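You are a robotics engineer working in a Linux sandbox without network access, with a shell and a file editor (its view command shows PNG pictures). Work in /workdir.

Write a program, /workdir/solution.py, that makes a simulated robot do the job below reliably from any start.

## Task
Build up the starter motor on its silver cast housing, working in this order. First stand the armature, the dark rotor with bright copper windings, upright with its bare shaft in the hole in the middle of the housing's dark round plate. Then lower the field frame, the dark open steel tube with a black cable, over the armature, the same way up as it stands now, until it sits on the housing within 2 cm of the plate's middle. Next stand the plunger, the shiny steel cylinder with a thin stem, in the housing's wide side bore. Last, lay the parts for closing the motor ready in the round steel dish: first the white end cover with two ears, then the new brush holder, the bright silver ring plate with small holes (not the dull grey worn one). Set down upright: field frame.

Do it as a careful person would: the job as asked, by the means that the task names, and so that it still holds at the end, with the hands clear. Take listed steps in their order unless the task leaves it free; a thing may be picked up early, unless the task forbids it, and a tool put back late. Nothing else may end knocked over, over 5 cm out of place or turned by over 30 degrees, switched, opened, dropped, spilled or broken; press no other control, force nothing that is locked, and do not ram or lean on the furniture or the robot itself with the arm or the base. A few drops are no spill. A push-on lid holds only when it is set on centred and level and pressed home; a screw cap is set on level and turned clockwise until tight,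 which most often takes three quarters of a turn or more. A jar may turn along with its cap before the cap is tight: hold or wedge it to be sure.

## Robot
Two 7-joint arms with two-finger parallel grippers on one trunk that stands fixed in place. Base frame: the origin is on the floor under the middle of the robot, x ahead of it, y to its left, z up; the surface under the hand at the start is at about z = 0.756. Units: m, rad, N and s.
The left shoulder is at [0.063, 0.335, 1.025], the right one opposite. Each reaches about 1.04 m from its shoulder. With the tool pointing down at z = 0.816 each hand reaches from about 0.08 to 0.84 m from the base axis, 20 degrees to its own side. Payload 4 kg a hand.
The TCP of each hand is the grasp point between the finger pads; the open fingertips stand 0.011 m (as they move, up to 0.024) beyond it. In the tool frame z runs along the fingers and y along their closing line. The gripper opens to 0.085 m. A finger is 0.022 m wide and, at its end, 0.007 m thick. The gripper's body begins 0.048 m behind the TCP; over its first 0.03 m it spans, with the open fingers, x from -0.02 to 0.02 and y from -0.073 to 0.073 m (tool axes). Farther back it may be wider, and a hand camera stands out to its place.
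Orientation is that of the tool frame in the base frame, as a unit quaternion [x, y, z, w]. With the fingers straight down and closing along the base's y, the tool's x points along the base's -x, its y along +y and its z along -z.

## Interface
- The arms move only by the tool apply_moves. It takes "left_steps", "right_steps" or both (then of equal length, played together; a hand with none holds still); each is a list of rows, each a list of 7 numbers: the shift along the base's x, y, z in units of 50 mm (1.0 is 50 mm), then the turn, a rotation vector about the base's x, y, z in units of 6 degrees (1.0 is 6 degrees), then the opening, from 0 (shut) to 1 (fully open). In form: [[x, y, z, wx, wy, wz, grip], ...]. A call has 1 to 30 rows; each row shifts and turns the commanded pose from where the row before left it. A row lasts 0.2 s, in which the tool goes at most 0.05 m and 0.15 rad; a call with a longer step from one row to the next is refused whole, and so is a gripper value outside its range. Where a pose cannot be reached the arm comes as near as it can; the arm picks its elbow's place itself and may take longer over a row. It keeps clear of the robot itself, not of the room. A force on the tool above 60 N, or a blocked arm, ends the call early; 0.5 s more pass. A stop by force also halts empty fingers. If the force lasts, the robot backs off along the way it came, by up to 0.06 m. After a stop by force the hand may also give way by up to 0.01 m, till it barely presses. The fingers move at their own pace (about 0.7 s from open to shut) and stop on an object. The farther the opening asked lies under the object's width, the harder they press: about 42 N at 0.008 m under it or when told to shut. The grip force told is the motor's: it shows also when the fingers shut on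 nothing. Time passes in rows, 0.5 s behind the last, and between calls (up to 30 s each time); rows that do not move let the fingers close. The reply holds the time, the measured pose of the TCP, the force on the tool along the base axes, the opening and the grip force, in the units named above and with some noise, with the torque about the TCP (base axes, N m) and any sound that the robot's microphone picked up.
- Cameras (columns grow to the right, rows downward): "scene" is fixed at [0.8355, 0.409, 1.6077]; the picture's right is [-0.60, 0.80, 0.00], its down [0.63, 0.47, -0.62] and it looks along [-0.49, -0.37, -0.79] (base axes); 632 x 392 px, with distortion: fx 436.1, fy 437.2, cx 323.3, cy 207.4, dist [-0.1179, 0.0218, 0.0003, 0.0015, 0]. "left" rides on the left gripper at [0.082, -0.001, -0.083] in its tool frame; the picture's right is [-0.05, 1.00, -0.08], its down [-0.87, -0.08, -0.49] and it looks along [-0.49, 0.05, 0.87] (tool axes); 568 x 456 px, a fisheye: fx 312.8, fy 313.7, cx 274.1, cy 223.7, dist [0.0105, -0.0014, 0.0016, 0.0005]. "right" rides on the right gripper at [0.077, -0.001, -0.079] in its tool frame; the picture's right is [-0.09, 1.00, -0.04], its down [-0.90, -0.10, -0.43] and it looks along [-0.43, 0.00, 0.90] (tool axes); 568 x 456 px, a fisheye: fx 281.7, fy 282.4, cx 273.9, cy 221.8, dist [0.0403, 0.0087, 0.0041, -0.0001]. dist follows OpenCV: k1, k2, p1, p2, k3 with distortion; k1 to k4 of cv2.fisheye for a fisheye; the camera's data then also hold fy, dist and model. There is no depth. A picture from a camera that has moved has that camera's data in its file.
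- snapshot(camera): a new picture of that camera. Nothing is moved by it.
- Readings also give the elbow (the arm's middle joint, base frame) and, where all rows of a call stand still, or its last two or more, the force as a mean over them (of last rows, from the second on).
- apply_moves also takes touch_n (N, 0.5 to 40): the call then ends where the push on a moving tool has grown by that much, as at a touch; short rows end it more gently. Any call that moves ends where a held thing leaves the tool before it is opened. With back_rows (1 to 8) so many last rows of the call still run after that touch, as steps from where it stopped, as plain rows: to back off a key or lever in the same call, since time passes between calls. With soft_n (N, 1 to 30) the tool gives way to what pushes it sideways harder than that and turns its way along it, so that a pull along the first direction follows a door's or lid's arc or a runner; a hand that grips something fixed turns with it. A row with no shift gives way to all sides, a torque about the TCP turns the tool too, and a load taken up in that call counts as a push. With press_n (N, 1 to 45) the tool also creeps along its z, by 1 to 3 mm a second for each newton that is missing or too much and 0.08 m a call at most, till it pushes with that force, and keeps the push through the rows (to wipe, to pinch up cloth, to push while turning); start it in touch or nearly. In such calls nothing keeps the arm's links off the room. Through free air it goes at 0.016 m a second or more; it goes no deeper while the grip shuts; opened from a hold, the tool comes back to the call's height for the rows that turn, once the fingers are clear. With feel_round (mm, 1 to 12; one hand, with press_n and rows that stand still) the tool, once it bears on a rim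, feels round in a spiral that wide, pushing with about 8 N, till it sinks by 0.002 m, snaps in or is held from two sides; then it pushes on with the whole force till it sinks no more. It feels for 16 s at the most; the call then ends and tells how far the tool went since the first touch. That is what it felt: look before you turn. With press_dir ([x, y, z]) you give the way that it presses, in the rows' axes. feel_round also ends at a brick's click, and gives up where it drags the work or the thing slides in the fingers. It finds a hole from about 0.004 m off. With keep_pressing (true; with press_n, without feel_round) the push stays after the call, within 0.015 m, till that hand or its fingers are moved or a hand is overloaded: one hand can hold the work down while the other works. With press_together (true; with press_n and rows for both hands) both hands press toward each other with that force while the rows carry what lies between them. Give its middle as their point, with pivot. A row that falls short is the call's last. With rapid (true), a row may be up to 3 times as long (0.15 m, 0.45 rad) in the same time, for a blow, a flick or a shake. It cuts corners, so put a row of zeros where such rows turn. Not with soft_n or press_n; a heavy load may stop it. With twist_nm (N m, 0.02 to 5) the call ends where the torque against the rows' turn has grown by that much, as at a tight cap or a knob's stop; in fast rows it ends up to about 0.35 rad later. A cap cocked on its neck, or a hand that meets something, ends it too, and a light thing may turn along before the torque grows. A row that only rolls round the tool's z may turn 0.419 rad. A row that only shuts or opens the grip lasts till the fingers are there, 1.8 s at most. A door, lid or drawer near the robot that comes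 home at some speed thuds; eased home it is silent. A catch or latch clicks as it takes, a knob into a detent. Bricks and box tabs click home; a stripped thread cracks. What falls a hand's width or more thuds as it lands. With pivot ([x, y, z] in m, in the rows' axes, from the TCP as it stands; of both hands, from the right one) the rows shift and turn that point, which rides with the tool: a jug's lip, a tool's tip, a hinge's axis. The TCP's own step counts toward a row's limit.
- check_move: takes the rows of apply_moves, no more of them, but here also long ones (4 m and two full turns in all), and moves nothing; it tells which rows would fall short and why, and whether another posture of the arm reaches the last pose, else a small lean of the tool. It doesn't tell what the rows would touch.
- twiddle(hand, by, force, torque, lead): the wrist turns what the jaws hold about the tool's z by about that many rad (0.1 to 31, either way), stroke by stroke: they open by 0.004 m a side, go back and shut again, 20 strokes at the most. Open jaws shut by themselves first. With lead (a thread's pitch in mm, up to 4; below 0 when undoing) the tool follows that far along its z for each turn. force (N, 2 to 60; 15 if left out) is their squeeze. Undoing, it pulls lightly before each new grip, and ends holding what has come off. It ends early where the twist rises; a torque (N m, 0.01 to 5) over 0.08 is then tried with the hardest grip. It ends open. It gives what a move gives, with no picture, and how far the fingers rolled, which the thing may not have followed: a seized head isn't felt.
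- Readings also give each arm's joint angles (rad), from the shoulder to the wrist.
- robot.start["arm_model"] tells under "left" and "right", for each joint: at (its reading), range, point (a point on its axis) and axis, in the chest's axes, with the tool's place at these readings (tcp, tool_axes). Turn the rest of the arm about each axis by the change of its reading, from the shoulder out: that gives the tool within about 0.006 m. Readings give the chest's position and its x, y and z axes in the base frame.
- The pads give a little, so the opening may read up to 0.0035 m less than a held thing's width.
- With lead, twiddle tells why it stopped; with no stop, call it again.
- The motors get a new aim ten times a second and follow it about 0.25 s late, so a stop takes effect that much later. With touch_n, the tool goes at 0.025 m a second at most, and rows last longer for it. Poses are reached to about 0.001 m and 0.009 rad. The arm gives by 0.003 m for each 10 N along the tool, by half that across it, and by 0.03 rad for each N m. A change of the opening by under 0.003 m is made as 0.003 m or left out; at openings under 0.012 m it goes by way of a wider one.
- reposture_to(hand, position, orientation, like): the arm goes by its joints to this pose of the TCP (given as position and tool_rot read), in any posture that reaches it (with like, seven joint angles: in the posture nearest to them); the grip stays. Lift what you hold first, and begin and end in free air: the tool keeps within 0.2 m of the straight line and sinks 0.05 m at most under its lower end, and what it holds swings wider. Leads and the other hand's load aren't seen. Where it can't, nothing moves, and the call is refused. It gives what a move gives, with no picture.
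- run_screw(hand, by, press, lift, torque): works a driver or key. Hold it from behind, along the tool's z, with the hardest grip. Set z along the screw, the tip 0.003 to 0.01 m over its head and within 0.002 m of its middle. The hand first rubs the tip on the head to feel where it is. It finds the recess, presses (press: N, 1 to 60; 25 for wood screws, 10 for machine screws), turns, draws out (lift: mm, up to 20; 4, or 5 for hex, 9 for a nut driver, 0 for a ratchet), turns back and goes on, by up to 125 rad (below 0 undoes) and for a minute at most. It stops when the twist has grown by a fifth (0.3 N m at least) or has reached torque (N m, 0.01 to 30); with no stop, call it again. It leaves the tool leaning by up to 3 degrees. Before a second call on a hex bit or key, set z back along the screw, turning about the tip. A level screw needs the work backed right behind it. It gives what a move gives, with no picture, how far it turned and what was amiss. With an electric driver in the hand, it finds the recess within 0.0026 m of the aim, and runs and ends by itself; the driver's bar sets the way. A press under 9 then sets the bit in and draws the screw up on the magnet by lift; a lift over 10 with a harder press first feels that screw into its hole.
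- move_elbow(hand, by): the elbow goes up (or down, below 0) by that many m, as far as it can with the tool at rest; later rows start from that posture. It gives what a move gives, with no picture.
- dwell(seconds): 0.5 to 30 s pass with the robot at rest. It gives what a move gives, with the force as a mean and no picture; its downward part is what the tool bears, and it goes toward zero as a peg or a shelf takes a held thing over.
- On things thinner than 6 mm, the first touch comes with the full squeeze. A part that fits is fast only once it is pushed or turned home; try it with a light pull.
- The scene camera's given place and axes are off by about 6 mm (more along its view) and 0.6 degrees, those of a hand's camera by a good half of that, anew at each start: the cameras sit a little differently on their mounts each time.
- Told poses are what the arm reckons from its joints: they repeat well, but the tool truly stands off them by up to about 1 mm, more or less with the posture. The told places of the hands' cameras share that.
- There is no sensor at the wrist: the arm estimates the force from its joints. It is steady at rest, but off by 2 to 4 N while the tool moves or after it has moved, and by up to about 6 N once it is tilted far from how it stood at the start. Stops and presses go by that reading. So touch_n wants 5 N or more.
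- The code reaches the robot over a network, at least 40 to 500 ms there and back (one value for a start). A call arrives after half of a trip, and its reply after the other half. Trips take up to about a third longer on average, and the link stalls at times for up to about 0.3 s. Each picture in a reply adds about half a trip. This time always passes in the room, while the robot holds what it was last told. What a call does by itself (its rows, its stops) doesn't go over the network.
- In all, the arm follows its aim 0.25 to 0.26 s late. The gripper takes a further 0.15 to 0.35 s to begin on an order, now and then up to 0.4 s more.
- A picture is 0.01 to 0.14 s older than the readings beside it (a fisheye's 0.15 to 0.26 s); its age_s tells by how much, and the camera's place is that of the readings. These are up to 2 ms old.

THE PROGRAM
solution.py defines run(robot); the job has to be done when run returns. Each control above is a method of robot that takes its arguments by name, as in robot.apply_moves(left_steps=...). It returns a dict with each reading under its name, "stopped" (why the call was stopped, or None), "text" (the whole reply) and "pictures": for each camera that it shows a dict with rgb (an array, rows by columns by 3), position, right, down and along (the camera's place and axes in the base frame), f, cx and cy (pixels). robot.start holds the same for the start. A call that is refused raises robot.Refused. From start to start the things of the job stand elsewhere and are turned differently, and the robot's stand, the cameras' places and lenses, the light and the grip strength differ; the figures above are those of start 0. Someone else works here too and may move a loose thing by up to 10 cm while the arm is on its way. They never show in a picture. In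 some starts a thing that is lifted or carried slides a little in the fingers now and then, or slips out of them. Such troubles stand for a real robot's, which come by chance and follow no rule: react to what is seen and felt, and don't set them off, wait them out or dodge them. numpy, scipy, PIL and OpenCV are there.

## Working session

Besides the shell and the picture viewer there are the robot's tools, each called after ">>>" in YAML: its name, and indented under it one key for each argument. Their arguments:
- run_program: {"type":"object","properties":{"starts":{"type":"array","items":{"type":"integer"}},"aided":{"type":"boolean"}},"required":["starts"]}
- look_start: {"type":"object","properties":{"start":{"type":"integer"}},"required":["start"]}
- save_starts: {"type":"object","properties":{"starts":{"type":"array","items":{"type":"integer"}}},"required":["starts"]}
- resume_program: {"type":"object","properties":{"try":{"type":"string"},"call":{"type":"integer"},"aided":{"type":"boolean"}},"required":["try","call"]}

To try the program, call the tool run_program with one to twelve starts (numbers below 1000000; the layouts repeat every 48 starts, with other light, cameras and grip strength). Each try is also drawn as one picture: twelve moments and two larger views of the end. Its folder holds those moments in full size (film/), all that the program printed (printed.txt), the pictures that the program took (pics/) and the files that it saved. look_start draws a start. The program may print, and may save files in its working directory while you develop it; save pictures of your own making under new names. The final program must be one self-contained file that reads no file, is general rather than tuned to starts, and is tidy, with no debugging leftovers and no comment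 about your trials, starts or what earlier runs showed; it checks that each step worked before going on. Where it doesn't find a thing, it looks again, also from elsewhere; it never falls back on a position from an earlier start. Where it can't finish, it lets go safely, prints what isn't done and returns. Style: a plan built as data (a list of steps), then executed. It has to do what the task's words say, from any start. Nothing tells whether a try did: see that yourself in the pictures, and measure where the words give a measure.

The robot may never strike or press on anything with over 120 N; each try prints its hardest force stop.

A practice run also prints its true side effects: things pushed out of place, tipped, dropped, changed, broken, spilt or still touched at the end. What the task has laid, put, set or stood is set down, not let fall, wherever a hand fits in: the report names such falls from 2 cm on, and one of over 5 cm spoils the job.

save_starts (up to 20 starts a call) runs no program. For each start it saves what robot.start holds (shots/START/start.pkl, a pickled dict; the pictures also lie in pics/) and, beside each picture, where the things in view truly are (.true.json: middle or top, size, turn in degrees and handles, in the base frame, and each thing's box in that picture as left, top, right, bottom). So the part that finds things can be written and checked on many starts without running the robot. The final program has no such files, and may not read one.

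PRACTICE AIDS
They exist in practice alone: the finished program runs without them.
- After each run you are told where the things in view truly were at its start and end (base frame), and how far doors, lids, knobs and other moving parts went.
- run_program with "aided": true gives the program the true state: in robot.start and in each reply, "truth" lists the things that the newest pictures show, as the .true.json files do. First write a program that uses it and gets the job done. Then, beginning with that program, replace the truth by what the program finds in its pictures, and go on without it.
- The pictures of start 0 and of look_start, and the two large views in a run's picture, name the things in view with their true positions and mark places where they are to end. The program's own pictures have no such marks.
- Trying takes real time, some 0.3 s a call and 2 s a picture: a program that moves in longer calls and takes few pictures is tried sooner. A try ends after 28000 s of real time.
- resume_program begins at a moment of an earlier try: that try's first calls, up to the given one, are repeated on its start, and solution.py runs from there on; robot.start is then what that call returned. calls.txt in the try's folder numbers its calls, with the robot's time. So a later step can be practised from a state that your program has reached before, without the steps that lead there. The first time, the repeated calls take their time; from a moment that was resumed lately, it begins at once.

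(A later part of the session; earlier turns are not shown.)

```bash
cd /workdir/dev && cat p2_vision.py
```

```text
# ---------------------------------------------------------------- the parts' shapes

@dataclass(frozen=True, eq=False)
class Shape:
    """A round part, in mm along its own axis from its foot.

    rims: circles that show as edges (radius, height, tone)
    walls: cylinders whose outline shows (radius, from, to, tone); a lying part is spotted by the first
    solids: cylinders that make up its bulk (radius, from, to, radius of the hollow)
    marks: the circles by which the standing part is spotted (radius, height, tone)
    lugs: what stands out on its own x axis (radius, height, tone, number round the part)
    lumps: balls that cover what is not round (x, y, z, radius)
    weight: in N, where it matters to the arm
    Tone is 1 where the inside is lighter than the outside, -1 where it is darker, else 0.
    """
    name: str
    rims: tuple = ()
    walls: tuple = ()
    solids: tuple = ()
    marks: tuple = ()
    lugs: tuple = ()
    lumps: tuple = ()
    weight: float = 0

    @property
    def radius(self):
        return max(solid[0] for solid in self.solids) * MM

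    @property
    def height(self):
        return max(solid[2] for solid in self.solids) * MM

    @property
    def can_lie(self):
        return self.height > 3 * self.radius


PLATE = Shape("housing",
              rims=((7, 82.3, -1), (39.9, 81.6, -1), (31, 86.1, -1), (54.9, 67.6, -1), (60.5, 67, 1)),
              solids=((39, 60, 81.5, 0), (60, 0, 65, 0)),
              marks=((7.3, 82, -1), (40, 79, -1), (60.3, 67, 1)))
BORE = Shape("side bore",
             rims=((19.2, 75.2, -1), (31.5, 75.2, 1)),
             solids=((31.5, 0, 75, 19.2),),
             marks=((19.5, 75, -1), (31.5, 75, 1)))
HOUSING = (PLATE, BORE)
BORE_FROM_PLATE = 115 * MM
ARMATURE = Shape("armature",
                 rims=((8.2, 209, 1), (9.9, 209, -1), (28.9, 146.2, 1), (28.5, 72.8, -1)),
                 walls=((28.3, 74, 145, -1), (15, 175, 195, 0), (13, 202, 208, 0), (6.9, 2, 42, 0)),
                 solids=((6.75, 0, 44, 0), (15.5, 44, 52, 0), (24, 52, 72, 0), (28.5, 72, 147, 0),
                         (26, 147, 168, 0), (15, 168, 196, 0), (13, 201, 209, 0)),
                 marks=((28.5, 75, -1), (28.5, 105, -1), (28.5, 135, -1)),
                 weight=11)
SHAFT = Shape("armature's shaft", walls=((6.8, 2, 16, 0), (6.8, 17, 42, 0)), solids=ARMATURE.solids)
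FRAME = Shape("field frame",
              rims=((35, 135.1, -1), (38.1, 134.7, 0), (38.5, 1.5, -1), (30.5, 28, 1)),
              walls=((38.6, 4, 130, -1),),
              solids=((38.5, 1, 135, 35), (36, 28, 90, 30.5)),
              marks=((35, 135, -1), (38.5, 100, -1), (38.5, 30, -1)),
              lugs=(52, 120, -1, 1),
              lumps=((42, 0, 120, 10), (50, 0, 120, 13), (55, -8, 100, 8), (56, -14, 75, 8), (59, -18, 50, 8),
                     (68, -21, 25, 8), (88, -23, 12, 8), (108, -24, 8, 8), (125, -25, 8, 8)),
              weight=16.5)
PLUNGER = Shape("plunger",
                rims=((11.3, 35, 0), (11.3, 76, 0)),
                walls=((11.3, 37, 74, 0), (2.5, 1, 18, 0), (5.8, 21, 33, -1), (3, 78, 89, 0), (8, 91, 99, 0)),
                solids=((2.5, 0, 35, 0), (11.3, 35, 76, 0), (3, 76, 100, 0)))
COVER = Shape("end cover",
              rims=((17.1, 37.2, 0), (41.3, 22.5, 1), (42.1, 1, 1)),
              walls=((42, 2, 20, 1),),
              solids=((41.5, 0, 22.5, 0), (17.5, 22, 37.5, 0)),
              marks=((41.5, 22, 1), (42, 8, 1)),
              lugs=(50, 16, 1, 2),
              lumps=((48, 0, 15, 7), (-48, 0, 15, 7)))
HOLDER = Shape("brush holder",
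               rims=((37.6, 18.5, 0), (18.3, 18.5, 0)),
               solids=((37.5, 0, 18.5, 0),),
               marks=((37.5, 18.5, 1), (18.2, 18.5, -1)))
DISH = Shape("dish",
             rims=((74.8, 41.8, 0), (64, 13.5, 0)),
             solids=((64, 0, 13.5, 0), (75, 25, 41.8, 70)),
             marks=((74, 41.5, 0), (64, 13.5, 0)))
SHAPES = (PLATE, BORE, FRAME, ARMATURE, COVER, HOLDER, DISH, PLUNGER)


# ---------------------------------------------------------------- finding the parts

STANDING = (0.02, 0.02, 1e-5, 1e-5, 1e-5, 1e-5)
SIDEWAYS = (1e-5, 0.005, 1e-5, 1e-5, 1e-5, 1e-5)
LYING = (0.02, 0.02, 1e-5, 1e-5, 1e-5, 0.3)
LEVEL = (0.02, 0.02, 0.02, 1e-5, 1e-5, 1e-5)
LOOSE = (0.005, 0.005, 0.002, 0.08, 0.08, 0.02)
PINCHED = (0.005, 0.0003, 0.005, 0.002, 0.05, 0.002)
SURE, LIKELY = 0.55, 0.44


def hidden(shape, pose, points, eye):
    """Which points the part at this pose hides from the eye."""
    inward = pose.inverse()
    start = inward(points) / MM
    way = inward(eye) / MM - start
    radius, low, high, hollow = (np.array(shape.solids) + [-0.7, 0.7, -0.7, 0.7]).T[:, :, None]
    crossings = np.sort([(low - start[:, 2]) / way[:, 2], (high - start[:, 2]) / way[:, 2]], 0).clip(0, 1)
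    nearest = np.clip(-np.sum(start[:, :2] * way[:, :2], 1) / np.sum(way[:, :2] ** 2, 1), *crossings)
    off_axis = np.linalg.norm(start[:, :2] + np.array([*crossings, nearest])[..., None] * way[:, :2], axis=-1)
    return np.any((crossings[1] > crossings[0]) & (off_axis.min(0) < radius) & (off_axis.max(0) > hollow), 0)


def distances(shape, pose, points):
    """How far the points are from the bulk of the part at this pose."""
    x, y, z = pose.inverse()(points).T
    radius, low, high, hollow = np.array(shape.solids).T[:, :, None] * MM
    return np.hypot(np.hypot(x, y) - np.hypot(x, y).clip(hollow, radius), z - z.clip(low, high)).min(0)


def outline(shape, pose, eye):
    """Points on the part's edges as the eye sees them, with each edge's run, outside and tone."""
    pieces = []
    for radius, height, tone in shape.rims:
        outside = heading(np.linspace(0, 360, int(12 + 1.3 * radius), endpoint=False))
        pieces.append((outside * radius + height * UP, np.cross(UP, outside), outside, tone))
    local = pose.inverse()(eye) / MM
    for radius, low, high, tone in shape.walls:
        if length(local[:2]) > 1.3 * radius:
            heights = np.linspace(low, high, int(3 + (high - low) / 3))[:, None]
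            for side in (1, -1):
                outside = heading(bearing(local) + side * np.degrees(np.arccos(radius / length(local[:2]))))
                pieces.append((outside * radius + heights * UP, UP, outside, tone))
    points, run, outside, tone = np.concatenate([np.broadcast_arrays(*piece) for piece in pieces], 1)
    return pose(points * MM), run @ pose.axes.T, outside @ pose.axes.T, tone[:, 0]


def in_sight(points, view, things):
    shown = sample(view.clear, view.project(points)[None])[0] > 0.99
    for shape, pose in things:
        shown &= ~hidden(shape, pose, points, view.pose.at)
    return shown


def edges(shape, pose, view, span, others):
    """For the outline's points in sight: the way to the edge found, its strength, and how they move."""
    points, run, outside, tone = outline(shape, pose, view.pose.at)
    shown = in_sight(points, view, [(shape, pose), *others])
    if not shown.any():
        return []
    points, run, outside, tone = (a[shown] for a in (points, run, outside, tone))
    pixel = view.project(points)
    flow = (view.project(points[:, None] + 1e-4 * np.eye(3)) - pixel[:, None]) / 1e-4
    grain = np.maximum(view.focal[0] * 0.6 * MM / np.linalg.norm(points - view.pose.at, axis=1), 1)[:, None]
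    tangent = unit(np.einsum("ni,nij->nj", run, flow))
    normal = tangent[:, ::-1] * [1, -1]
    normal *= np.where(np.einsum("ni,nij,nj->n", outside, flow, normal) < 0, -1, 1)[:, None]
    steps = np.arange(-span - 1, span + 1.01, 0.5)
    line = pixel[:, None] + steps[:, None] * (grain * normal)[:, None]
    profile = np.mean([sample(view.tone, line + aside * tangent[:, None]) for aside in (-1.2, 0, 1.2)], 0)
    fall = profile[:, :-2] - profile[:, 2:]
    strength = np.where(tone[:, None] == 0, np.sqrt(np.mean(fall ** 2, 2)), tone[:, None] * fall.mean(2))
    before, here, after = strength[:, :-2], strength[:, 1:-1], strength[:, 2:]
    peaks = np.where((here >= before) & (here >= after), here, 0)
    best = np.arange(len(points)), np.argmax(peaks * np.exp(-(steps[2:-2] / span) ** 2), 1)
    bend = np.minimum(before[best] - 2 * here[best] + after[best], -1e-6)
    offset = steps[2:-2][best[1]] + np.clip(0.25 * (before[best] - after[best]) / bend, -0.25, 0.25)
    by_shift = np.einsum("nij,nj->ni", flow, normal) / grain
    by_turn = np.cross(points - pose.along(shape.height / 2), by_shift)
    return np.column_stack([offset, peaks[best], by_shift, by_turn])


def fit(shape, pose, views, freedom, others=(), axes=np.eye(3)):
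    """Draws the part's pose onto its edges; also tells what share of its outline is borne out.

    freedom holds how far it may shift along the given axes (m) and turn about them (rad).
    """
    both = block_diag(axes, axes)
    stiffness, moved, share = both / np.square(freedom) @ both.T, np.zeros(6), 0.0
    for span in (6, 4, 3, 2, 2):
        found = np.array([row for view in views for row in edges(shape, pose, view, span, others)])
        if len(found) < 20:
            return pose, 0.0
        offset, sure, slope = found[:, 0], np.clip(found[:, 1] / 0.03, 0, 1) ** 2, found[:, 2:]
        step = np.zeros(6)
        for limit in np.array([1, 0.6, 0.4, 0.3]) * span:
            weight = sure / (1 + ((offset - slope @ step) / limit) ** 2) ** 2
            step = np.linalg.solve(slope.T * weight @ slope + stiffness, slope.T * weight @ offset - stiffness @ moved)
        middle = Pose(pose.along(shape.height / 2))
        pose, moved = middle @ small_motion(step) @ middle.inverse() @ pose, moved + step
        share = float(np.sum(sure * (np.abs(offset - slope @ step) < 1.2)) / (len(found) + 5))
    return pose, share


def on_bench(pose):
    """The freedom of a part that rests on the bench in this pose."""
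    return STANDING if abs(pose.z[2]) > 0.7 else LYING


def leanings(shape, pose, angles):
    """The pose, and the pose leant to all sides by each of the angles."""
    pivot = pose.along(shape.height / 4)
    return [pose] + [pose.turned(turn(heading(side), angle), pivot) for angle in angles for side in range(0, 360, 45)]


def tones(points, views, things):
    """How light the points are in each view; masked where they are out of sight."""
    return np.ma.array([sample(view.tone, view.project(points)[None])[0].mean(1) for view in views],
                       mask=[~in_sight(points, view, things) for view in views])


def face_lugs(shape, pose, views, others):
    """The pose turned about its own axis till its x points at a lug."""
    radius, height, tone, number = shape.lugs
    angles = np.arange(0, 360, 3)
    seen = tone * tones(pose((radius * heading(angles) + height * UP) * MM), views, [(shape, pose), *others])
    likeness = np.array([np.percentile(column.compressed(), 10) if column.count() > 1 else seen.min()
                         for column in seen.T])
    likeness = ndimage.uniform_filter1d(likeness.reshape(number, -1).mean(0), 7, mode="wrap")
    return Pose(pose.at, pose.axes @ turn(UP, angles[np.argmax(likeness)]))


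class Chart:
    """What some views show on level planes over a patch of the bench."""

    CELL = 0.002

    def __init__(self, views, low, high):
        self.views = views
        self.grid = np.stack(np.mgrid[low[0]:high[0]:self.CELL, low[1]:high[1]:self.CELL], -1)

    def slopes(self, z):
        """Edges on the plane at height z, as complex directions: with their sign, and without."""
        points = np.dstack([self.grid, np.full(self.grid.shape[:2], z)])
        signed, unsigned, seen = 0, 0, 0.3
        for view in self.views:
            pixels = view.project(points)
            slope = np.gradient(cv2.GaussianBlur(sample(view.tone.mean(2), pixels), (0, 0), 0.7))
            slope = slope[0] + 1j * slope[1]
            slope /= np.abs(slope) + 0.04
            shown = cv2.erode(sample(view.clear, pixels), np.ones((5, 5)))
            signed, unsigned, seen = signed + shown * slope, unsigned + shown * slope ** 2, seen + shown
        return signed / seen, unsigned / seen

    def match(self, slopes, offsets, outside, tone):
        """How well edges at these offsets from each cell, facing these ways, are borne out."""
        facing = outside[:, 0] + 1j * outside[:, 1]
        chart, wanted = (slopes[0], -tone * facing) if tone else (slopes[1], facing ** 2)
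        cells = np.round(offsets[:, :2] / self.CELL).astype(int)
        half = np.abs(cells).max()
        kernel = np.zeros((2 * half + 1,) * 2, complex)
        np.add.at(kernel, tuple((cells + half).T), wanted / len(wanted))
        return correlate(chart, kernel, "same", "fft").real

    def peaks(self, score, count):
        cells = np.argwhere(ndimage.maximum_filter(score, 15) == score)
        return [tuple(cell) for cell in cells[np.argsort(-score[tuple(cells.T)])[:count]]]

    def standing(self, shape, level, count=4):
        """Likely poses of a part that stands on its foot."""
        outside = heading(np.arange(0, 360, 2))
        score = sum(self.match(self.slopes(level + height * MM), outside * radius * MM, outside, tone)
                    for radius, height, tone in shape.marks)
        return [Pose(np.append(self.grid[cell], level)) for cell in self.peaks(score, count)]

    def lying(self, shape, level, count=4):
        """Likely poses of a part that lies on its side, either way round, with its x downward."""
        slopes = self.slopes(level + shape.radius)
        radius, low, high, tone = shape.walls[0]
        half, spread = (high - low) / 2 + 2, np.linspace(-1, 1, 30)[:, None]
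        angles, scores = np.arange(0, 180, 7.5), []
        for way in heading(angles):
            across = np.cross(UP, way)
            sides = [(s * across * radius + spread * way * half, s * across) for s in (1, -1)]
            sides += [(s * way * half + spread * across * radius, s * way) for s in (1, -1)]
            offsets, outside = np.concatenate([np.broadcast_arrays(*side) for side in sides], 1)
            scores.append(self.match(slopes, offsets * MM, outside, tone or 1))
        poses = []
        for cell, flip in product(self.peaks(np.max(scores, 0), count), (0, 180)):
            axes = turn(UP, angles[np.argmax([s[cell] for s in scores])] + flip) @ turn([0, 1, 0], 90)
            poses.append(Pose(np.append(self.grid[cell], level + shape.radius), axes) @ Pose(-(low + high) / 2 * MM * UP))
        return poses
```

```bash
cd /workdir/dev && cat p3_arms.py
```

```text
# ---------------------------------------------------------------- arms

def fingertip_reach(width):
    """How far the fingertips stand beyond the TCP at this opening."""
    return 0.024 - 0.013 * (width / Hand.OPEN) ** 2.5


def gripper_bodies(width):
    """Corners of the gripper's convex pieces in the tool frame, at this opening."""
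    half, tip = width / 2, fingertip_reach(width)
    finger = list(product((-0.013, 0.013), (half - 0.002, half + 0.012), (tip - 0.04, tip + 0.002)))
    knuckle = list(product((-0.015, 0.015), (half, half + 0.029), (tip - 0.06, tip - 0.039)))
    link = [(x, y, z) for x in (-0.02, 0.02)
            for y, z in ((half, tip - 0.041), (half + 0.014, tip - 0.04), (0.004, -0.085), (0.076, -0.085))]
    palm = list(product((-0.034, 0.034), (-0.04, 0.04), (-0.09, -0.068)))
    return [np.array(piece) * [1, side, 1] for piece in (finger, knuckle, link, palm) for side in (1, -1)]


def hand_balls(width):
    """Balls (mm, tool frame) that cover the gripper at this opening, its camera and the wrist."""
    half, tip = width / 2 / MM, fingertip_reach(width) / MM
    finger = [(7, half + 4, tip - 4, 4), (5, half + 6, tip - 20, 7), (7, half + 12, tip - 46, 13)]
    return ([(sx * x, sy * y, z, r) for x, y, z, r in finger for sx in (1, -1) for sy in (1, -1)]
            + [(0, side * (0.6 * half + 28), -62, 21) for side in (1, -1)]
            + [(0, 0, -108, 43), (0, 0, -160, 47), (0, 0, -210, 47), (0, 0, -260, 50),
               (80, 0, -88, 25), (60, 0, -125, 30), (60, 0, -180, 48)])


class Hand:
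    """One arm with its gripper, its camera and the part that it holds."""

    OPEN = 0.085
    ROW_TIME = 0.2
    EASY_LIFT = 0.87  # the strain that the shoulder bears with the elbow high

    def __init__(self, robot, side, readings):
        self.robot, self.side, self.readings = robot, side, readings
        chest = Pose(np.array(readings["chest position"]), np.array(readings["chest axes"]).T)
        model = readings["arm_model"][side]
        joints = chest([*model["point"][1::2], model["tcp"]])
        self.shoulder, self.links = joints[0], np.linalg.norm(np.diff(joints, axis=0), axis=1)
        self.sign = np.sign(self.shoulder[1])
        self.home = Pose(self.shoulder + [0.33, 0.2 * self.sign, 0.11], attitude(0))
        self.mount = self.pose.inverse() @ View(readings["pictures"][side], side).told
        self.correction = Pose(np.zeros(3))
        self.opening = self.OPEN
        self.other = None  # the other hand
        self.part = None  # the shape that it holds
        self.grip = None  # how it took that part
        self.source = None  # where that part was before
        self.hold = None  # that part's pose in the tool frame
        self.claims = []  # tool poses that the other hand has to leave room for

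    def read(self, name):
        return np.array(self.readings[f"{self.side}_{name}"], float)

    @property
    def pose(self):
        return Pose(self.read("position"), Rotation.from_quat(self.read("tool_rot")).as_matrix())

    @property
    def width(self):
        return max(float(self.read("gripper_width")), 0.0)

    @property
    def holds(self):
        return bool(self.part) and self.width > self.opening + 0.003

    @property
    def load(self):
        """The pose of the part that it holds."""
        return self.pose @ self.hold

    @property
    def at_home(self):
        return length(self.pose.at - self.home.at) < 0.02

    def look(self):
        picture = self.robot.snapshot(camera=self.side)["pictures"][self.side]
        view = View(picture, self.side, self.correction)
        for corners in gripper_bodies(self.width):
            view.blank(self.pose(corners))
        view.blank_balls(self.other.balls())
        return view

    def aiming(self, target, axes, distance):
        """The tool pose at which the camera has target in the middle of its picture."""
        return Pose(target - axes @ self.mount.along(distance), axes)

    def joints(self, pose):
        """Where the elbow, held high, and the wrist are with the tool at this pose."""
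        upper, fore, hand = self.links
        wrist = pose.along(-hand)
        span, way = length(wrist - self.shoulder), unit(wrist - self.shoulder)
        ahead = (span ** 2 + upper ** 2 - fore ** 2) / (2 * span)
        return self.shoulder + ahead * way + np.sqrt(max(upper ** 2 - ahead ** 2, 1e-4)) * unit(UP - way[2] * way), wrist

    def balls(self, pose=None, width=None):
        """Balls that cover the whole arm: as it stands, or with the tool at this pose and opening."""
        elbow, wrist = self.joints(pose) if pose else (self.read("elbow"), self.pose.along(-self.links[2]))
        arm = [*np.linspace(wrist, elbow, 4), *np.linspace(elbow, self.shoulder, 5)[1:], self.shoulder - 0.1 * UP]
        return np.vstack([(pose or self.pose).balls(hand_balls(width or self.width)), [(*at, 0.062) for at in arm]])

    def strain(self, pose, weight=0):
        """How near to their limits (1) the stretch, the wrist's bend and twist and the shoulder's torque are."""
        elbow, wrist = self.joints(pose)
        forearm, reach = wrist - elbow, wrist - self.shoulder
        twist = angle_between(np.cross(reach, UP), swing(pose.z, forearm) @ pose.axes[:, 1])
        levers = (np.array([elbow, wrist, pose.at]) - self.shoulder) @ heading(bearing(reach))
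        torque = levers @ [19.5, 19.5, 10.8 + weight]
        return np.abs([(length(reach) - 0.495) / 0.23, angle_between(forearm, pose.z) / 114, twist / 165, torque / 39])

    def coordinates(self, pose):
        """Position, lean and yaw, such that going straight between two keeps the wrist in range."""
        lean = swing(-UP, pose.z)
        outward = bearing(pose.along(-0.15) - self.shoulder)
        yaw = outward + wrap(bearing((lean.T @ pose.axes)[:, 0]) - outward)
        return np.concatenate([pose.at, Rotation.from_matrix(lean).as_rotvec(degrees=True), [yaw]])

    def between(self, start, goal, step, turn_step, eased=False):
        """Poses on the way to goal, at most step (m) and turn_step (degrees) apart."""
        first = self.coordinates(start)
        way = self.coordinates(goal) - first
        count = max(length(way[:3]) / step, length(way[3:]) / turn_step)
        paces = np.ones(max(int(np.ceil(count)), 1))
        if eased and count > 0.4:
            paces = np.concatenate([[0.5], paces[1:], [0.5]])
        return [Pose(c[:3], Rotation.from_rotvec(c[3:6], degrees=True).as_matrix() @ attitude(c[6]))
                for c in first + np.outer(np.cumsum(paces) / paces.sum(), way)]

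    def rows(self, goals, step, turn_step, eased):
        rows, last = [], self.pose
        for goal in goals:
            for here in self.between(last, goal, step, turn_step, eased):
                spin = Rotation.from_matrix(here.axes @ last.axes.T).as_rotvec(degrees=True)
                rows.append([*((here.at - last.at) / 0.05).tolist(), *(spin / 6).tolist(), self.opening / self.OPEN])
                last = here
        return rows

    def still(self, count):
        return [[0.0] * 6 + [self.opening / self.OPEN]] * count

    def play(self, rows, **options):
        """Runs the rows; gives why they were stopped, if they were."""
        for first in range(0, len(rows), 30):
            try:
                reply = self.robot.apply_moves(**{f"{self.side}_steps": rows[first:first + 30]}, **options)
            except self.robot.Refused as refusal:
                raise Trouble(f"a move was refused: {refusal}") from refusal
            self.readings.update(reply)
            if self.part and not self.holds:
                raise Trouble(f"the {self.part.name} has slipped from the fingers")
            if reply["stopped"]:
                return reply["stopped"]
        return None

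    def reaches(self, *goals):
        step = 0.04
        while len(rows := self.rows(goals, step, 300 * step, eased=False)) > 30:
            step *= 1.3
        try:
            reply = self.robot.check_move(**{f"{self.side}_steps": rows})
        except self.robot.Refused:
            return False
        return f"{self.side} hand would fall short" not in reply

    def go(self, *goals, speed=0.2):
        """Moves through free air and makes sure of arriving."""
        for way in (goals, goals[-1:], goals[-1:]):
            rows = self.rows(way, speed * self.ROW_TIME, min(8.0, 3.0 + 25 * speed), eased=True)
            if stopped := self.play(rows + self.still(2)):
                raise Trouble(stopped)
            if self.pose.near(goals[-1], 0.005, 4):
                return
            if not self.pose.near(goals[-1], 0.025, 45):
                break
        raise Trouble(f"the {self.side} arm fell short of its aim")

    def feel(self, goal, force, speed=0.02):
        """Moves slowly till something pushes back with that force; tells whether something did."""
        return bool(self.play(self.rows([goal], speed * self.ROW_TIME, 1.0, eased=False), touch_n=force))

    def brace(self, pose, weight):
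        """Swings the elbow out, where the shoulder alone could hardly lift this weight from that pose."""
        drop = self.read("elbow")[2] - self.joints(self.pose)[0][2] + 0.11
        if self.strain(pose, weight)[3] > self.EASY_LIFT and drop > 0.01:
            with suppress(self.robot.Refused):
                self.readings.update(self.robot.move_elbow(hand=self.side, by=-float(drop)))

    def unwind(self):
        """At home, brings the arm back to its plain posture if its joints have wandered."""
        outward = np.radians(bearing(self.home.at - self.shoulder))
        plain = np.array([-outward, 0.15, 0, 1.4, 0, 1.6, outward])
        if np.abs(self.read("joint angles") - plain).max() > 0.6:
            with suppress(self.robot.Refused):
                self.readings.update(self.robot.reposture_to(
                    hand=self.side, position=self.home.at.tolist(), like=plain.tolist(),
                    orientation=Rotation.from_matrix(self.home.axes).as_quat().tolist()))

    def set_opening(self, width):
        self.opening = float(np.clip(width, 0.0, self.OPEN))
        self.play(self.still(4))


# ---------------------------------------------------------------- the bench and what is on it

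WORK_AREA = (0.28, -0.72), (1.0, 0.68)


class Scene:
    """The bench and the things of the job, as they were last seen."""

    CLUTTER_HEIGHT = 0.27

    def __init__(self, hands):
        self.hands = hands
        self.bench = 0.756
        self.places = {}
        self.missed = {}  # where the things that have gone missing were before
        self.seats = {}  # what the parts that are in place rest in
        self.free = np.zeros(2)  # the stretch of y that the job takes up; clutter may stand beyond it

    def others(self, *shapes):
        """All things but these, resting or held, with their poses."""
        loads = {hand.part: hand.load for hand in self.hands if hand.part}
        return [(shape, pose) for shape, pose in {**self.places, **loads}.items() if shape not in shapes]

    def note(self, shape, pose):
        """Notes where the thing is; what rests in it has come along."""
        before = self.missed.pop(shape, self.places.get(shape))
        for part, seat in self.seats.items():
            if seat is shape and part in self.places:
                self.places[part] = self.places[part].shifted(pose.at - before.at)
        self.places[shape] = pose
        self.free = np.array([min(self.free[0], pose.at[1] - 0.14), max(self.free[1], pose.at[1] + 0.14)])

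    def forget(self, *shapes):
        self.missed.update({shape: self.places.pop(shape) for shape in shapes if shape in self.places})

    def settle(self, shape, views, resting=(), loose=(), least=SURE):
        """Notes the part at the best of the poses, on the bench or anyhow, if the views bear it out."""
        others = self.others(shape)
        found = [fit(shape, pose, views, on_bench(pose), others) for pose in resting]
        found += [(pose, share - 0.04) for pose, share in (fit(shape, pose, views, LOOSE, others) for pose in loose)]
        found = [(pose, share) for pose, share in found if share > least]
        if shape is HOLDER:
            face = 0.028 * heading(np.arange(0, 360, 10)) + HOLDER.height * UP
            found = [(pose, share + np.ma.median(tones(pose(face), views, others))) for pose, share in found]
        if found:
            pose = max(found, key=lambda item: item[1])[0]
            self.note(shape, face_lugs(shape, pose, views, others) if shape.lugs and resting else pose)
        return bool(found)

    def spot(self, shape, chart, loose=()):
        """Looks for the part all over the chart, and notes it if it is there."""
        poses = chart.standing(shape, self.bench) if shape.marks else []
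        poses += chart.lying(shape, self.bench) if shape.can_lie else []
        if shape is BORE and PLATE in self.places:
            poses = [p for p in poses if abs(length(p.at - self.places[PLATE].at) - BORE_FROM_PLATE) < 0.01]
        return self.settle(shape, chart.views, poses, loose)

    def gaps(self, hand, balls, skip=()):
        """How far each ball is from the bench, the parts, the other arm and where unknown things may stand.

        That is to both sides of the job, and anywhere while a thing is missing.
        """
        points, (x, y, z), other = balls[:, :3], balls[:, :3].T, hand.other
        arms = [other.balls(pose) + [0, 0, 0, 0.02] for pose in (None, *other.claims)]
        lumps = np.vstack([pose.balls(shape.lumps) for shape, pose in self.places.items()] + arms)
        inside = np.zeros_like(y) if self.missed else np.minimum(y - self.free[0], self.free[1] - y)
        unknown = np.max([inside, WORK_AREA[0][0] - x, z - self.bench - self.CLUTTER_HEIGHT, balls[:, 3] + 0.008], 0)
        gaps = [z - self.bench, (cdist(points, lumps[:, :3]) - lumps[:, 3]).min(1), unknown]
        gaps += [distances(shape, pose, points) for shape, pose in self.places.items() if shape not in skip]
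        return np.min(gaps, 0) - balls[:, 3]

    def cost(self, hand, pose, width, skip=()):
        """How awkward this tool pose is; infinite where it is out of reach or touches something.

        skip holds what the hand may touch there, and has to bear.
        """
        strain = hand.strain(pose, sum(shape.weight for shape in skip))
        if strain.max() > 1:
            return np.inf
        balls = hand.balls(pose, width)
        gaps = self.gaps(hand, balls, skip)
        if gaps.min() < 0:
            return np.inf
        effort = np.sum(0.3 * strain ** 2 + 2 * strain ** 8) + 30 * max(strain[3] - Hand.EASY_LIFT, 0)
        return effort + np.sum(np.maximum(1 - gaps / balls[:, 3], 0) ** 2)

    def room(self, hand, pose):
        """The least gap round the arm and its load at this pose; below 0 where it is out of reach."""
        if hand.strain(pose).max() > 1.03:
            return -1.0
        balls = [hand.balls(pose, max(hand.opening, hand.width))]
        if hand.part:
            rims = [(*point[:2], z, 0) for radius, *ends in hand.part.solids for z in ends
                    for point in radius * heading(np.arange(0, 360, 45))]
            balls.append((pose @ hand.hold).balls([*rims, *hand.part.lumps]))
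        return self.gaps(hand, np.vstack(balls)).min()

    def route(self, hand, goal, least=0.005):
        """The lowest way to goal that keeps the arm and its load well clear of everything."""
        start, routes = hand.pose, []
        for z in np.arange(min(start.at[2], goal.at[2], self.bench + 0.4), self.bench + 0.52, 0.025):
            ends = [pose.at_height(max(z, pose.at[2])) for pose in (start, goal)]
            routes.append((min(self.room(hand, pose) for pose in hand.between(*ends, 0.02, 8)), [*ends, goal]))
            if routes[-1][0] > 0.02:
                break
        room, route = max(routes, key=lambda item: item[0])
        return route if room > least else None
```

```bash
cd /workdir/dev && cat p4_job.py
```

```text
# ---------------------------------------------------------------- the plan

ALL_ROUND = tuple(range(0, 360, 15))


@dataclass(frozen=True)
class Grip:
    """A way to take a part, in mm and degrees.

    The fingers cross the part's axis at height, where it is width across, and reach depth beyond it.
    They lean from its axis by pitch and may come from any of the sides round it; cost ranks the grips.
    """
    height: float
    width: float
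    depth: float
    pitch: float = 0
    sides: tuple = ALL_ROUND
    cost: float = 0

    @property
    def opening(self):
        return min((self.width + 28) * MM, Hand.OPEN)

    def tool(self, side):
        """The tool's pose in the part's frame."""
        crossing = Pose(self.height * MM * UP, attitude(side, self.pitch))
        return Pose(crossing.along(self.depth * MM - fingertip_reach(self.width * MM)), crossing.axes)


@dataclass(frozen=True)
class Step:
    """One part to be brought to its seat, in mm and degrees.

    It is to rest with its foot level above the bench and aside from the seat's axis, tipped by tip
    and turned about its own axis by one of spins. It is lowered from stroke above that; the other
    hand watches if it is a close fit, and from two sides if a pilot has to find a hole. Once let go,
    it may be off by slack and lean by play. Where it sticks on its way down, it is shifted by nudge.
    """
    words: str
    part: Shape
    seat: Shape
    grips: tuple
    level: float
    stroke: float
    slack: float
    play: float
    nudge: float
    aside: float = 0
    tip: float = 0
    spins: tuple = ALL_ROUND
    close_fit: bool = False
    pilot: Shape = None

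    def goal(self, seat, spin=0):
        across = Pose(seat.at, turn(UP, -60))
        return across @ Pose(np.array([self.aside, 0, self.level]) * MM, turn([0, 1, 0], self.tip) @ turn(UP, spin))

    def error(self, places):
        """How far the part is off its goal, as a multiple of what is allowed."""
        goal, pose = self.goal(places[self.seat]), places[self.part]
        return max(length(pose.at - goal.at) / MM / self.slack, angle_between(pose.z, goal.z) / self.play)


PLAN = [
    Step("stand the armature in the hole of the housing's plate", ARMATURE, PLATE,
         grips=(Grip(184, 31.6, 10), Grip(185, 31.6, 7, -25, cost=2),
                Grip(118, 57, 14, -55, cost=3), Grip(118, 57, 14, -75, cost=3)),
         level=40, stroke=48, slack=9, play=5, nudge=0.6, close_fit=True, pilot=SHAFT),
    Step("lower the field frame over the armature", FRAME, PLATE,
         grips=(Grip(105, 77, 10, -48, (*range(-50, 51, 10), *range(160, 201, 10))),
                Grip(116, 77, 10, -33, (*range(-40, 41, 10), *range(140, 221, 10)), cost=1)),
         level=82, stroke=180, slack=10, play=6, nudge=1, close_fit=True),
    Step("stand the plunger in the side bore", PLUNGER, BORE,
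         grips=tuple(Grip(69, 22.6, depth, way * pitch, (0, 180), cost=0.5 * (way > 0))
                     for depth, pitch in ((1.4, 45), (3, 55), (4.6, 65), (6.2, 75)) for way in (-1, 1)),
         level=18, stroke=68, slack=7, play=6, nudge=1, close_fit=True),
    Step("lay the end cover in the dish", COVER, DISH,
         grips=(Grip(31, 36, 6, 0, (0, 90, 180, 270)), Grip(33, 36, 2.5, -20, cost=1), Grip(33, 36, 1.5, -35, cost=1.5)),
         level=14, stroke=45, slack=9, play=6, nudge=3, aside=-21, spins=(75, 90, 105, 255, 270, 285)),
    Step("lay the new brush holder in the dish", HOLDER, DISH,
         grips=(Grip(17, 75, 13), Grip(17, 75, 9, -25, cost=2)),
         level=36, stroke=45, slack=16, play=16, nudge=3, aside=22, tip=32),
]

SURVEY = [(0.42, 0.20, 1.08, 140, 0), (0.58, 0.06, 1.06, 90, -25), (0.66, 0.15, 1.18, 10, -35),
          (0.50, 0.15, 1.06, 10, 0), (0.58, 0.42, 1.08, -10, -25), (0.50, 0.45, 1.09, -70, 5),
          (0.45, 0.30, 1.07, -130, 10)]
HOVER = 0.065 * UP
NUDGES = [size * heading(137.5 * count) for count, size in enumerate((0, 1, 1, 1, 1.5, 1.5, 2, 2))]
ATTEMPTS = 6


# ---------------------------------------------------------------- doing it

class Job:
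    """Carries out the steps with both hands."""

    def __init__(self, robot):
        readings = dict(robot.start)
        self.hands = left, right = Hand(robot, "left", readings), Hand(robot, "right", readings)
        left.other, right.other = right, left
        self.scene = Scene(self.hands)
        self.balked = []  # tool poses on the way to which the fingers met something

    def travel(self, hand, goal, least=0.005):
        route = self.scene.route(hand, goal, least)
        if not route or not hand.reaches(*route):
            raise Trouble(f"the {hand.side} arm has no free way")
        hand.go(*route, speed=0.1 if hand.part else 0.22)

    def withdraw(self, *hands):
        for hand in sorted(hands, key=lambda hand: -hand.pose.at[2]):
            if not hand.at_home:
                self.travel(hand, hand.home, least=-0.015)
                hand.unwind()

    # Looking

    def survey(self):
        """Looks the bench over with both hands, calibrates their cameras and finds the things."""
        scene, views = self.scene, []
        for hand in self.hands:
            self.withdraw(hand.other)
            for x, y, z, yaw, pitch in SURVEY:
                hand.go(Pose(np.array([x, hand.sign * y, z]), attitude(-hand.sign * yaw, pitch)), speed=0.24)
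                views.append(hand.look())
        offsets, points = adjust_bundle(views)
        for view, offset in zip(views, offsets):
            view.pose = view.told @ small_motion(offset)
        for hand in self.hands:
            hand.correction = small_motion(offsets[[view.side == hand.side for view in views]].mean(0))
        heights = points[np.abs(points[:, 2] - np.median(points[:, 2])) < 0.004, 2]
        scene.bench = np.median(heights)
        chart = Chart(views, *WORK_AREA)
        for shape in SHAPES:
            scene.spot(shape, chart)
        levels = [fit(shape, pose, views, LEVEL, scene.others(shape))[0].at[2]
                  for shape, pose in scene.places.items() if pose.z[2] > 0.9]
        lift = np.median([scene.bench, *levels]) - scene.bench
        scene.bench += lift
        for shape, pose in scene.others():
            scene.note(shape, fit(shape, pose.shifted(lift * UP), views, on_bench(pose), scene.others(shape))[0])

    def watch(self, hand, target, *ways):
        """Brings the camera, if it can, to where it sees target well, looking along one of the level ways."""
        options, patch = [], target + 0.02 * heading(np.arange(0, 360, 60))
        for yaw, pitch, distance in product(range(0, 360, 30), (-85, -70, -55, -40, 0, 20), (0.26, 0.32, 0.4, 0.5)):
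            pose = hand.aiming(target, attitude(yaw, pitch), distance)
            cost = self.scene.cost(hand, pose, Hand.OPEN)
            if cost < np.inf and pose.at[2] > self.scene.bench + 0.17 and self.scene.room(hand, pose) > 0.025:
                camera = pose @ hand.mount
                blocked = np.any([hidden(*thing, patch, camera.at) for thing in self.scene.places.items()], 0)
                askew = min(length(camera.z - unit(way - UP)) for way in ways)
                options.append((cost + 8 * distance + 4 * askew ** 2 + 4 * blocked.mean(), pose))
        hand.opening = Hand.OPEN
        for _, pose in sorted(options, key=lambda option: option[0])[:12]:
            route = self.scene.route(hand, pose)
            if route and hand.reaches(*route):
                hand.go(*route)
                return

    def search(self, shape, loose=()):
        """Looks for a missing thing: where it was last, then round about."""
        scene, free = self.scene, [hand for hand in self.hands if not hand.part]
        last = scene.missed[shape].along(shape.height / 2)[:2] if shape in scene.missed else np.mean(WORK_AREA, 0)
        patches = sorted(product((0.42, 0.68, 0.9), np.linspace(-0.54, 0.54, 5)), key=lambda at: length(at - last))
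        for middle in np.array([last, *patches[:8 if shape in scene.missed else None]]):
            hand, views = min(free, key=lambda hand: length(hand.shoulder[:2] - middle)), []
            self.withdraw(*(other for other in free if other is not hand))
            for way in heading(bearing(hand.shoulder[:2] - middle) + np.array([-90, 0, 90])):
                self.watch(hand, np.append(middle, scene.bench + 0.05), 0.6 * way)
                views.append(hand.look())
            chart = Chart(views, middle - 0.24, middle + 0.24)
            perched = [] if not loose or shape.can_lie else [
                leant for level in (0.014, 0.035) for pose in chart.standing(shape, scene.bench + level, 2)
                for leant in leanings(shape, pose, (15, 30))]
            if scene.spot(shape, chart, [*loose, *perched]):
                return
        raise Trouble(f"the {shape.name} is nowhere to be seen")

    def confirm(self, shape, views):
        """Makes sure that the thing is still where it was noted, and notes its place more exactly."""
        before = self.scene.places[shape]
        pose, share = fit(shape, before, views, on_bench(before), self.scene.others(shape))
        if share < LIKELY:
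            self.scene.forget(*(HOUSING if shape in HOUSING else [shape]))
            raise Trouble(f"the {shape.name} is not where it was")
        self.scene.note(shape, pose)

    def measure_hold(self, hand, views):
        """Finds how the part sits in the fingers now: it may have slid or swung between them."""
        tool, part = hand.pose, hand.load
        swings = np.degrees(0.012 / hand.part.height) * np.arange(-4, 5)
        found = []
        for slide, angle in product((0, 0.006, 0.012, 0.018), np.unique(swings.clip(-20, 20))):
            start = part.turned(turn(tool.axes[:, 1], angle), tool.at).shifted(-slide * UP)
            pose, share = fit(hand.part, start, views, PINCHED, self.scene.others(hand.part), tool.axes)
            found.append((share - 4 * length(pose.at - part.at), pose))
        share, pose = max(found, key=lambda item: item[0])
        if share > LIKELY:
            hand.hold = tool.inverse() @ pose

    def seatings(self, step):
        """The poses that the part may have taken in its seat."""
        goal = step.goal(self.scene.places[step.seat])
        last = self.scene.missed.get(step.part, goal)
        goal = Pose(goal.at, swing(last.z, goal.z) @ last.axes)
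        shifts = [] if step.close_fit else 0.007 * heading(np.arange(0, 360, 60))
        return [pose for shift in (0, *shifts) for pose in leanings(step.part, goal.shifted(shift), (7, 14))]

    # Choosing

    def placings(self, step, hand, hold, opening):
        """The spins with which the hand can bring the part, held so, to its seat; the best first."""
        scene, options = self.scene, []
        later = [scene.places[shape].along(shape.height / 2)[:2] for other in PLAN[PLAN.index(step) + 1:]
                 for shape in (other.part, other.seat) if shape in scene.places and shape is not step.seat]
        skip = (step.part,) if step.close_fit else (step.part, step.seat)
        for spin in step.spins:
            goal = step.goal(scene.places[step.seat], spin)
            tool = goal @ hold.inverse()
            cost = scene.cost(hand, tool, opening, skip)
            if cost < np.inf and hand.strain(tool.shifted((step.stroke + 15) * MM * UP)).max() < 1:
                cost += 12 * tool.axes[2, 1] ** 2
                if later and step.part.lumps:
                    overhang = cdist(later, goal.balls(step.part.lumps)[:, :2]).min(1)
                    cost += 12 * np.sum(np.maximum(1 - overhang / 0.13, 0) ** 2)
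                options.append((cost, spin))
        return sorted(options)

    def choose_grip(self, step):
        """The hand, the grip and the tool's pose on the part that serve best both to take and to put it."""
        place, options = self.scene.places[step.part], []
        for hand, grip in product(self.hands, step.grips):
            for tool in map(grip.tool, grip.sides):
                cost = grip.cost + self.scene.cost(hand, place @ tool, grip.opening, (step.part,))
                cost += sum(3 for pose in self.balked if pose.near(place @ tool, 0.02, 12))
                if cost < np.inf and hand.strain((place @ tool).shifted(HOVER)).max() < 1:
                    options += [(cost + more, hand, grip, tool, spin)
                                for more, spin in self.placings(step, hand, tool.inverse(), grip.opening)[:3]]
        for _, hand, grip, tool, spin in sorted(options, key=lambda option: option[0])[:30]:
            take, put = place @ tool, step.goal(self.scene.places[step.seat], spin) @ tool
            over = put.shifted(step.stroke * MM * UP)
            route = self.scene.route(hand, take.shifted(HOVER))
            if route and hand.reaches(*route, take, take.shifted(HOVER), over, put):
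                return hand, grip, tool
        raise Trouble(f"neither hand can take the {step.part.name} where it is")

    # Handling

    def take(self, step):
        self.withdraw(*self.hands)
        hand, grip, tool = self.choose_grip(step)
        hand.opening = grip.opening
        self.travel(hand, (self.scene.places[step.part] @ tool).shifted(HOVER))
        hand.brace(self.scene.places[step.part] @ tool, step.part.weight)
        self.confirm(step.part, [hand.look()])
        goal, hand.grip = self.scene.places[step.part] @ tool, grip
        hand.go(goal.shifted(0.75 * HOVER), speed=0.06)
        if hand.feel(goal, force=10):
            self.balked.append(goal)
            raise Trouble(f"the fingers met something on their way to the {step.part.name}")
        hand.go(goal, speed=0.02)
        hand.set_opening((grip.width + 6) * MM)
        hand.set_opening((grip.width - 15) * MM)
        if abs(hand.width / MM - grip.width) > 4:
            raise Trouble(f"the fingers did not close on the {step.part.name}")
        hand.part, hand.source = step.part, self.scene.places.pop(step.part)
        hand.hold = hand.pose.inverse() @ hand.source
        hand.go(hand.pose.shifted(0.03 * UP), speed=0.025)
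        return hand

    def centre(self, hand, goal, tolerance):
        """Brings the foot of the held part to goal, correcting what the arm misses by."""
        hand.go(goal @ hand.hold.inverse(), speed=0.04)
        for _ in range(5):
            miss = (goal.at - hand.load.at) * [1, 1, 0]
            if length(miss) < tolerance:
                break
            hand.go(hand.pose.shifted(miss), speed=0.02)

    def sight(self, step, hand):
        """Measures anew where the seat is and how the part is held over it."""
        views = [hand.look()] + ([hand.other.look()] if step.close_fit else [])
        self.confirm(step.seat, views)
        seat = self.scene.places[step.seat]
        for view in views:
            seen, share = fit(step.seat, seat, [view], STANDING, self.scene.others(step.seat))
            if share > SURE:
                view.pose = view.pose.shifted(seat.at - seen.at)
        self.measure_hold(hand, views)
        if step.pilot:
            axes = turn(UP, bearing(seat.at - views[1].pose.at))
            pose, share = fit(step.pilot, hand.load, views[1:], SIDEWAYS, self.scene.others(step.part), axes)
            if share > LIKELY:
                hand.hold = hand.pose.inverse() @ pose

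    def line_up(self, step, hand, spin):
        """Brings the held part to straight above its goal, by sight; gives that goal."""
        for _ in range(3):
            self.sight(step, hand)
            goal, part = step.goal(self.scene.places[step.seat], spin), hand.load
            self.centre(hand, goal.shifted(step.stroke * MM * UP), 0.5 * MM if step.close_fit else MM)
            if part.near(goal.at_height(part.at[2]), 0.005, 2.5):
                break
        return goal

    def bring(self, step, hand):
        """Carries the held part to above its seat; gives the spin that it has there."""
        for _, spin in self.placings(step, hand, hand.hold, hand.grip.opening):
            tool = step.goal(self.scene.places[step.seat], spin) @ hand.hold.inverse()
            route = self.scene.route(hand, tool.shifted((step.stroke + 12) * MM * UP))
            if route and hand.reaches(*route, tool):
                hand.go(*route, speed=0.1)
                hand.claims = [tool, tool.shifted(HOVER)]
                return spin
        raise Trouble(f"the {step.part.name} cannot be brought to the {step.seat.name}")

    def lower(self, hand, level):
        """Lowers the held part till it rests; gives how far its foot is above level then."""
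        for above, speed in ((6 * MM, 0.02), (-8 * MM, 0.006)):
            way = hand.load.at[2] - level - above
            if way > 0 and hand.feel(hand.pose.shifted(-way * UP), 6, speed):
                return hand.load.at[2] - level
        raise Trouble(f"the {hand.part.name} finds nothing to rest on")

    def lean_in(self, hand, over):
        """Finds the hole under a held shaft: leant, so that its low edge dips in and the hole's wall centres it.

        It slides along the other hand's line of sight, where that hand cannot tell how far off it is.
        """
        way = heading(bearing(over.at - hand.other.pose(hand.other.mount.at)))
        self.centre(hand, over.turned(turn(np.cross(UP, way), 11), over.at).shifted(-2.5 * MM * way), 0.5 * MM)
        if hand.feel(hand.pose.shifted(-10 * MM * UP), 6, speed=0.006):
            hand.go(hand.pose.shifted(7 * MM * way), speed=0.006)
        hand.go(over.at_height(hand.load.at[2] - MM) @ hand.hold.inverse(), speed=0.03)

    def put(self, step, hand):
        spin = self.bring(step, hand)
        goal = step.goal(self.scene.places[step.seat], spin)
        if step.close_fit:
            self.watch(hand.other, (hand.load.at + goal.at) / 2, hand.pose.axes[:, 1], -hand.pose.axes[:, 1])
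        for tries, nudge in enumerate(NUDGES):
            outside = hand.load.at[2] > goal.at[2] + 0.85 * step.stroke * MM
            if outside:
                goal = self.line_up(step, hand, spin)
            aim = goal.shifted(step.nudge * MM * nudge).at_height(hand.load.at[2])
            if outside and step.pilot:
                self.lean_in(hand, aim)
            elif tries:
                self.centre(hand, aim, 0.5 * MM)
            if self.lower(hand, goal.at[2]) < (2.5 if step.close_fit and tries < 4 else step.slack) * MM:
                return
            hand.go(hand.pose.shifted(5 * MM * UP), speed=0.02)
        raise Trouble(f"the {step.part.name} does not go down into its seat")

    def release(self, hand):
        """Opens the fingers, first by a little, and lifts them clear."""
        if hand.part:
            self.scene.missed[hand.part] = hand.load
        opening, hand.part, hand.grip, hand.claims = max(hand.grip.opening, hand.width + 0.02), None, None, []
        hand.set_opening(hand.width + 0.004)
        hand.set_opening(opening)
        hand.go(hand.pose.shifted(HOVER), speed=0.06)

    def find(self, step):
        """Finds whatever has gone missing."""
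        held = [hand.part for hand in self.hands]
        for shape in (*HOUSING, *self.scene.missed, step.seat):
            if shape is not step.part and shape not in self.scene.places:
                self.search(shape)
        if step.part not in (*self.scene.places, *held):
            self.search(step.part, self.seatings(step))

    def attempt(self, step):
        self.withdraw(*(hand for hand in self.hands if not hand.part))
        hand = next((hand for hand in self.hands if hand.part), None) or self.take(step)
        self.put(step, hand)
        self.release(hand)
        views = [hand.look() for hand in self.hands if not hand.at_home]
        self.scene.settle(step.part, views, loose=self.seatings(step), least=LIKELY)

    def carry_out(self, step):
        """Works at the step till the part is neatly in its seat or, after some attempts, in it at all."""
        for count in range(ATTEMPTS + 1):
            try:
                self.find(step)
                if step.part in self.scene.places and step.error(self.scene.places) < (1 if count < 3 else 3.5):
                    self.scene.seats[step.part] = step.seat
                    return
                if count < ATTEMPTS:
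                    self.attempt(step)
            except Trouble as trouble:
                print(f"{step.words}: {trouble}")
                for hand in self.hands:
                    if hand.grip and not hand.holds:
                        self.release(hand)
        raise Trouble(f"it did not work in {ATTEMPTS} attempts")

    def clear(self):
        """Sets down what is still held, where it came from, and takes the hands away."""
        for hand in self.hands:
            if hand.part:
                self.withdraw(hand.other)
                self.travel(hand, (hand.source @ hand.hold.inverse()).shifted(HOVER), least=-0.015)
                self.lower(hand, hand.source.at[2])
                self.release(hand)
        self.withdraw(*self.hands)


def run(robot):
    job, open_steps = Job(robot), list(PLAN)
    try:
        job.survey()
        while open_steps:
            job.carry_out(open_steps[0])
            print("done:", open_steps.pop(0).words)
    except Trouble as trouble:
        print("giving up:", trouble)
    try:
        job.clear()
    except Trouble as trouble:
        print("the hands are not clear:", trouble)
    for step in open_steps:
        print("not done:", step.words)
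```

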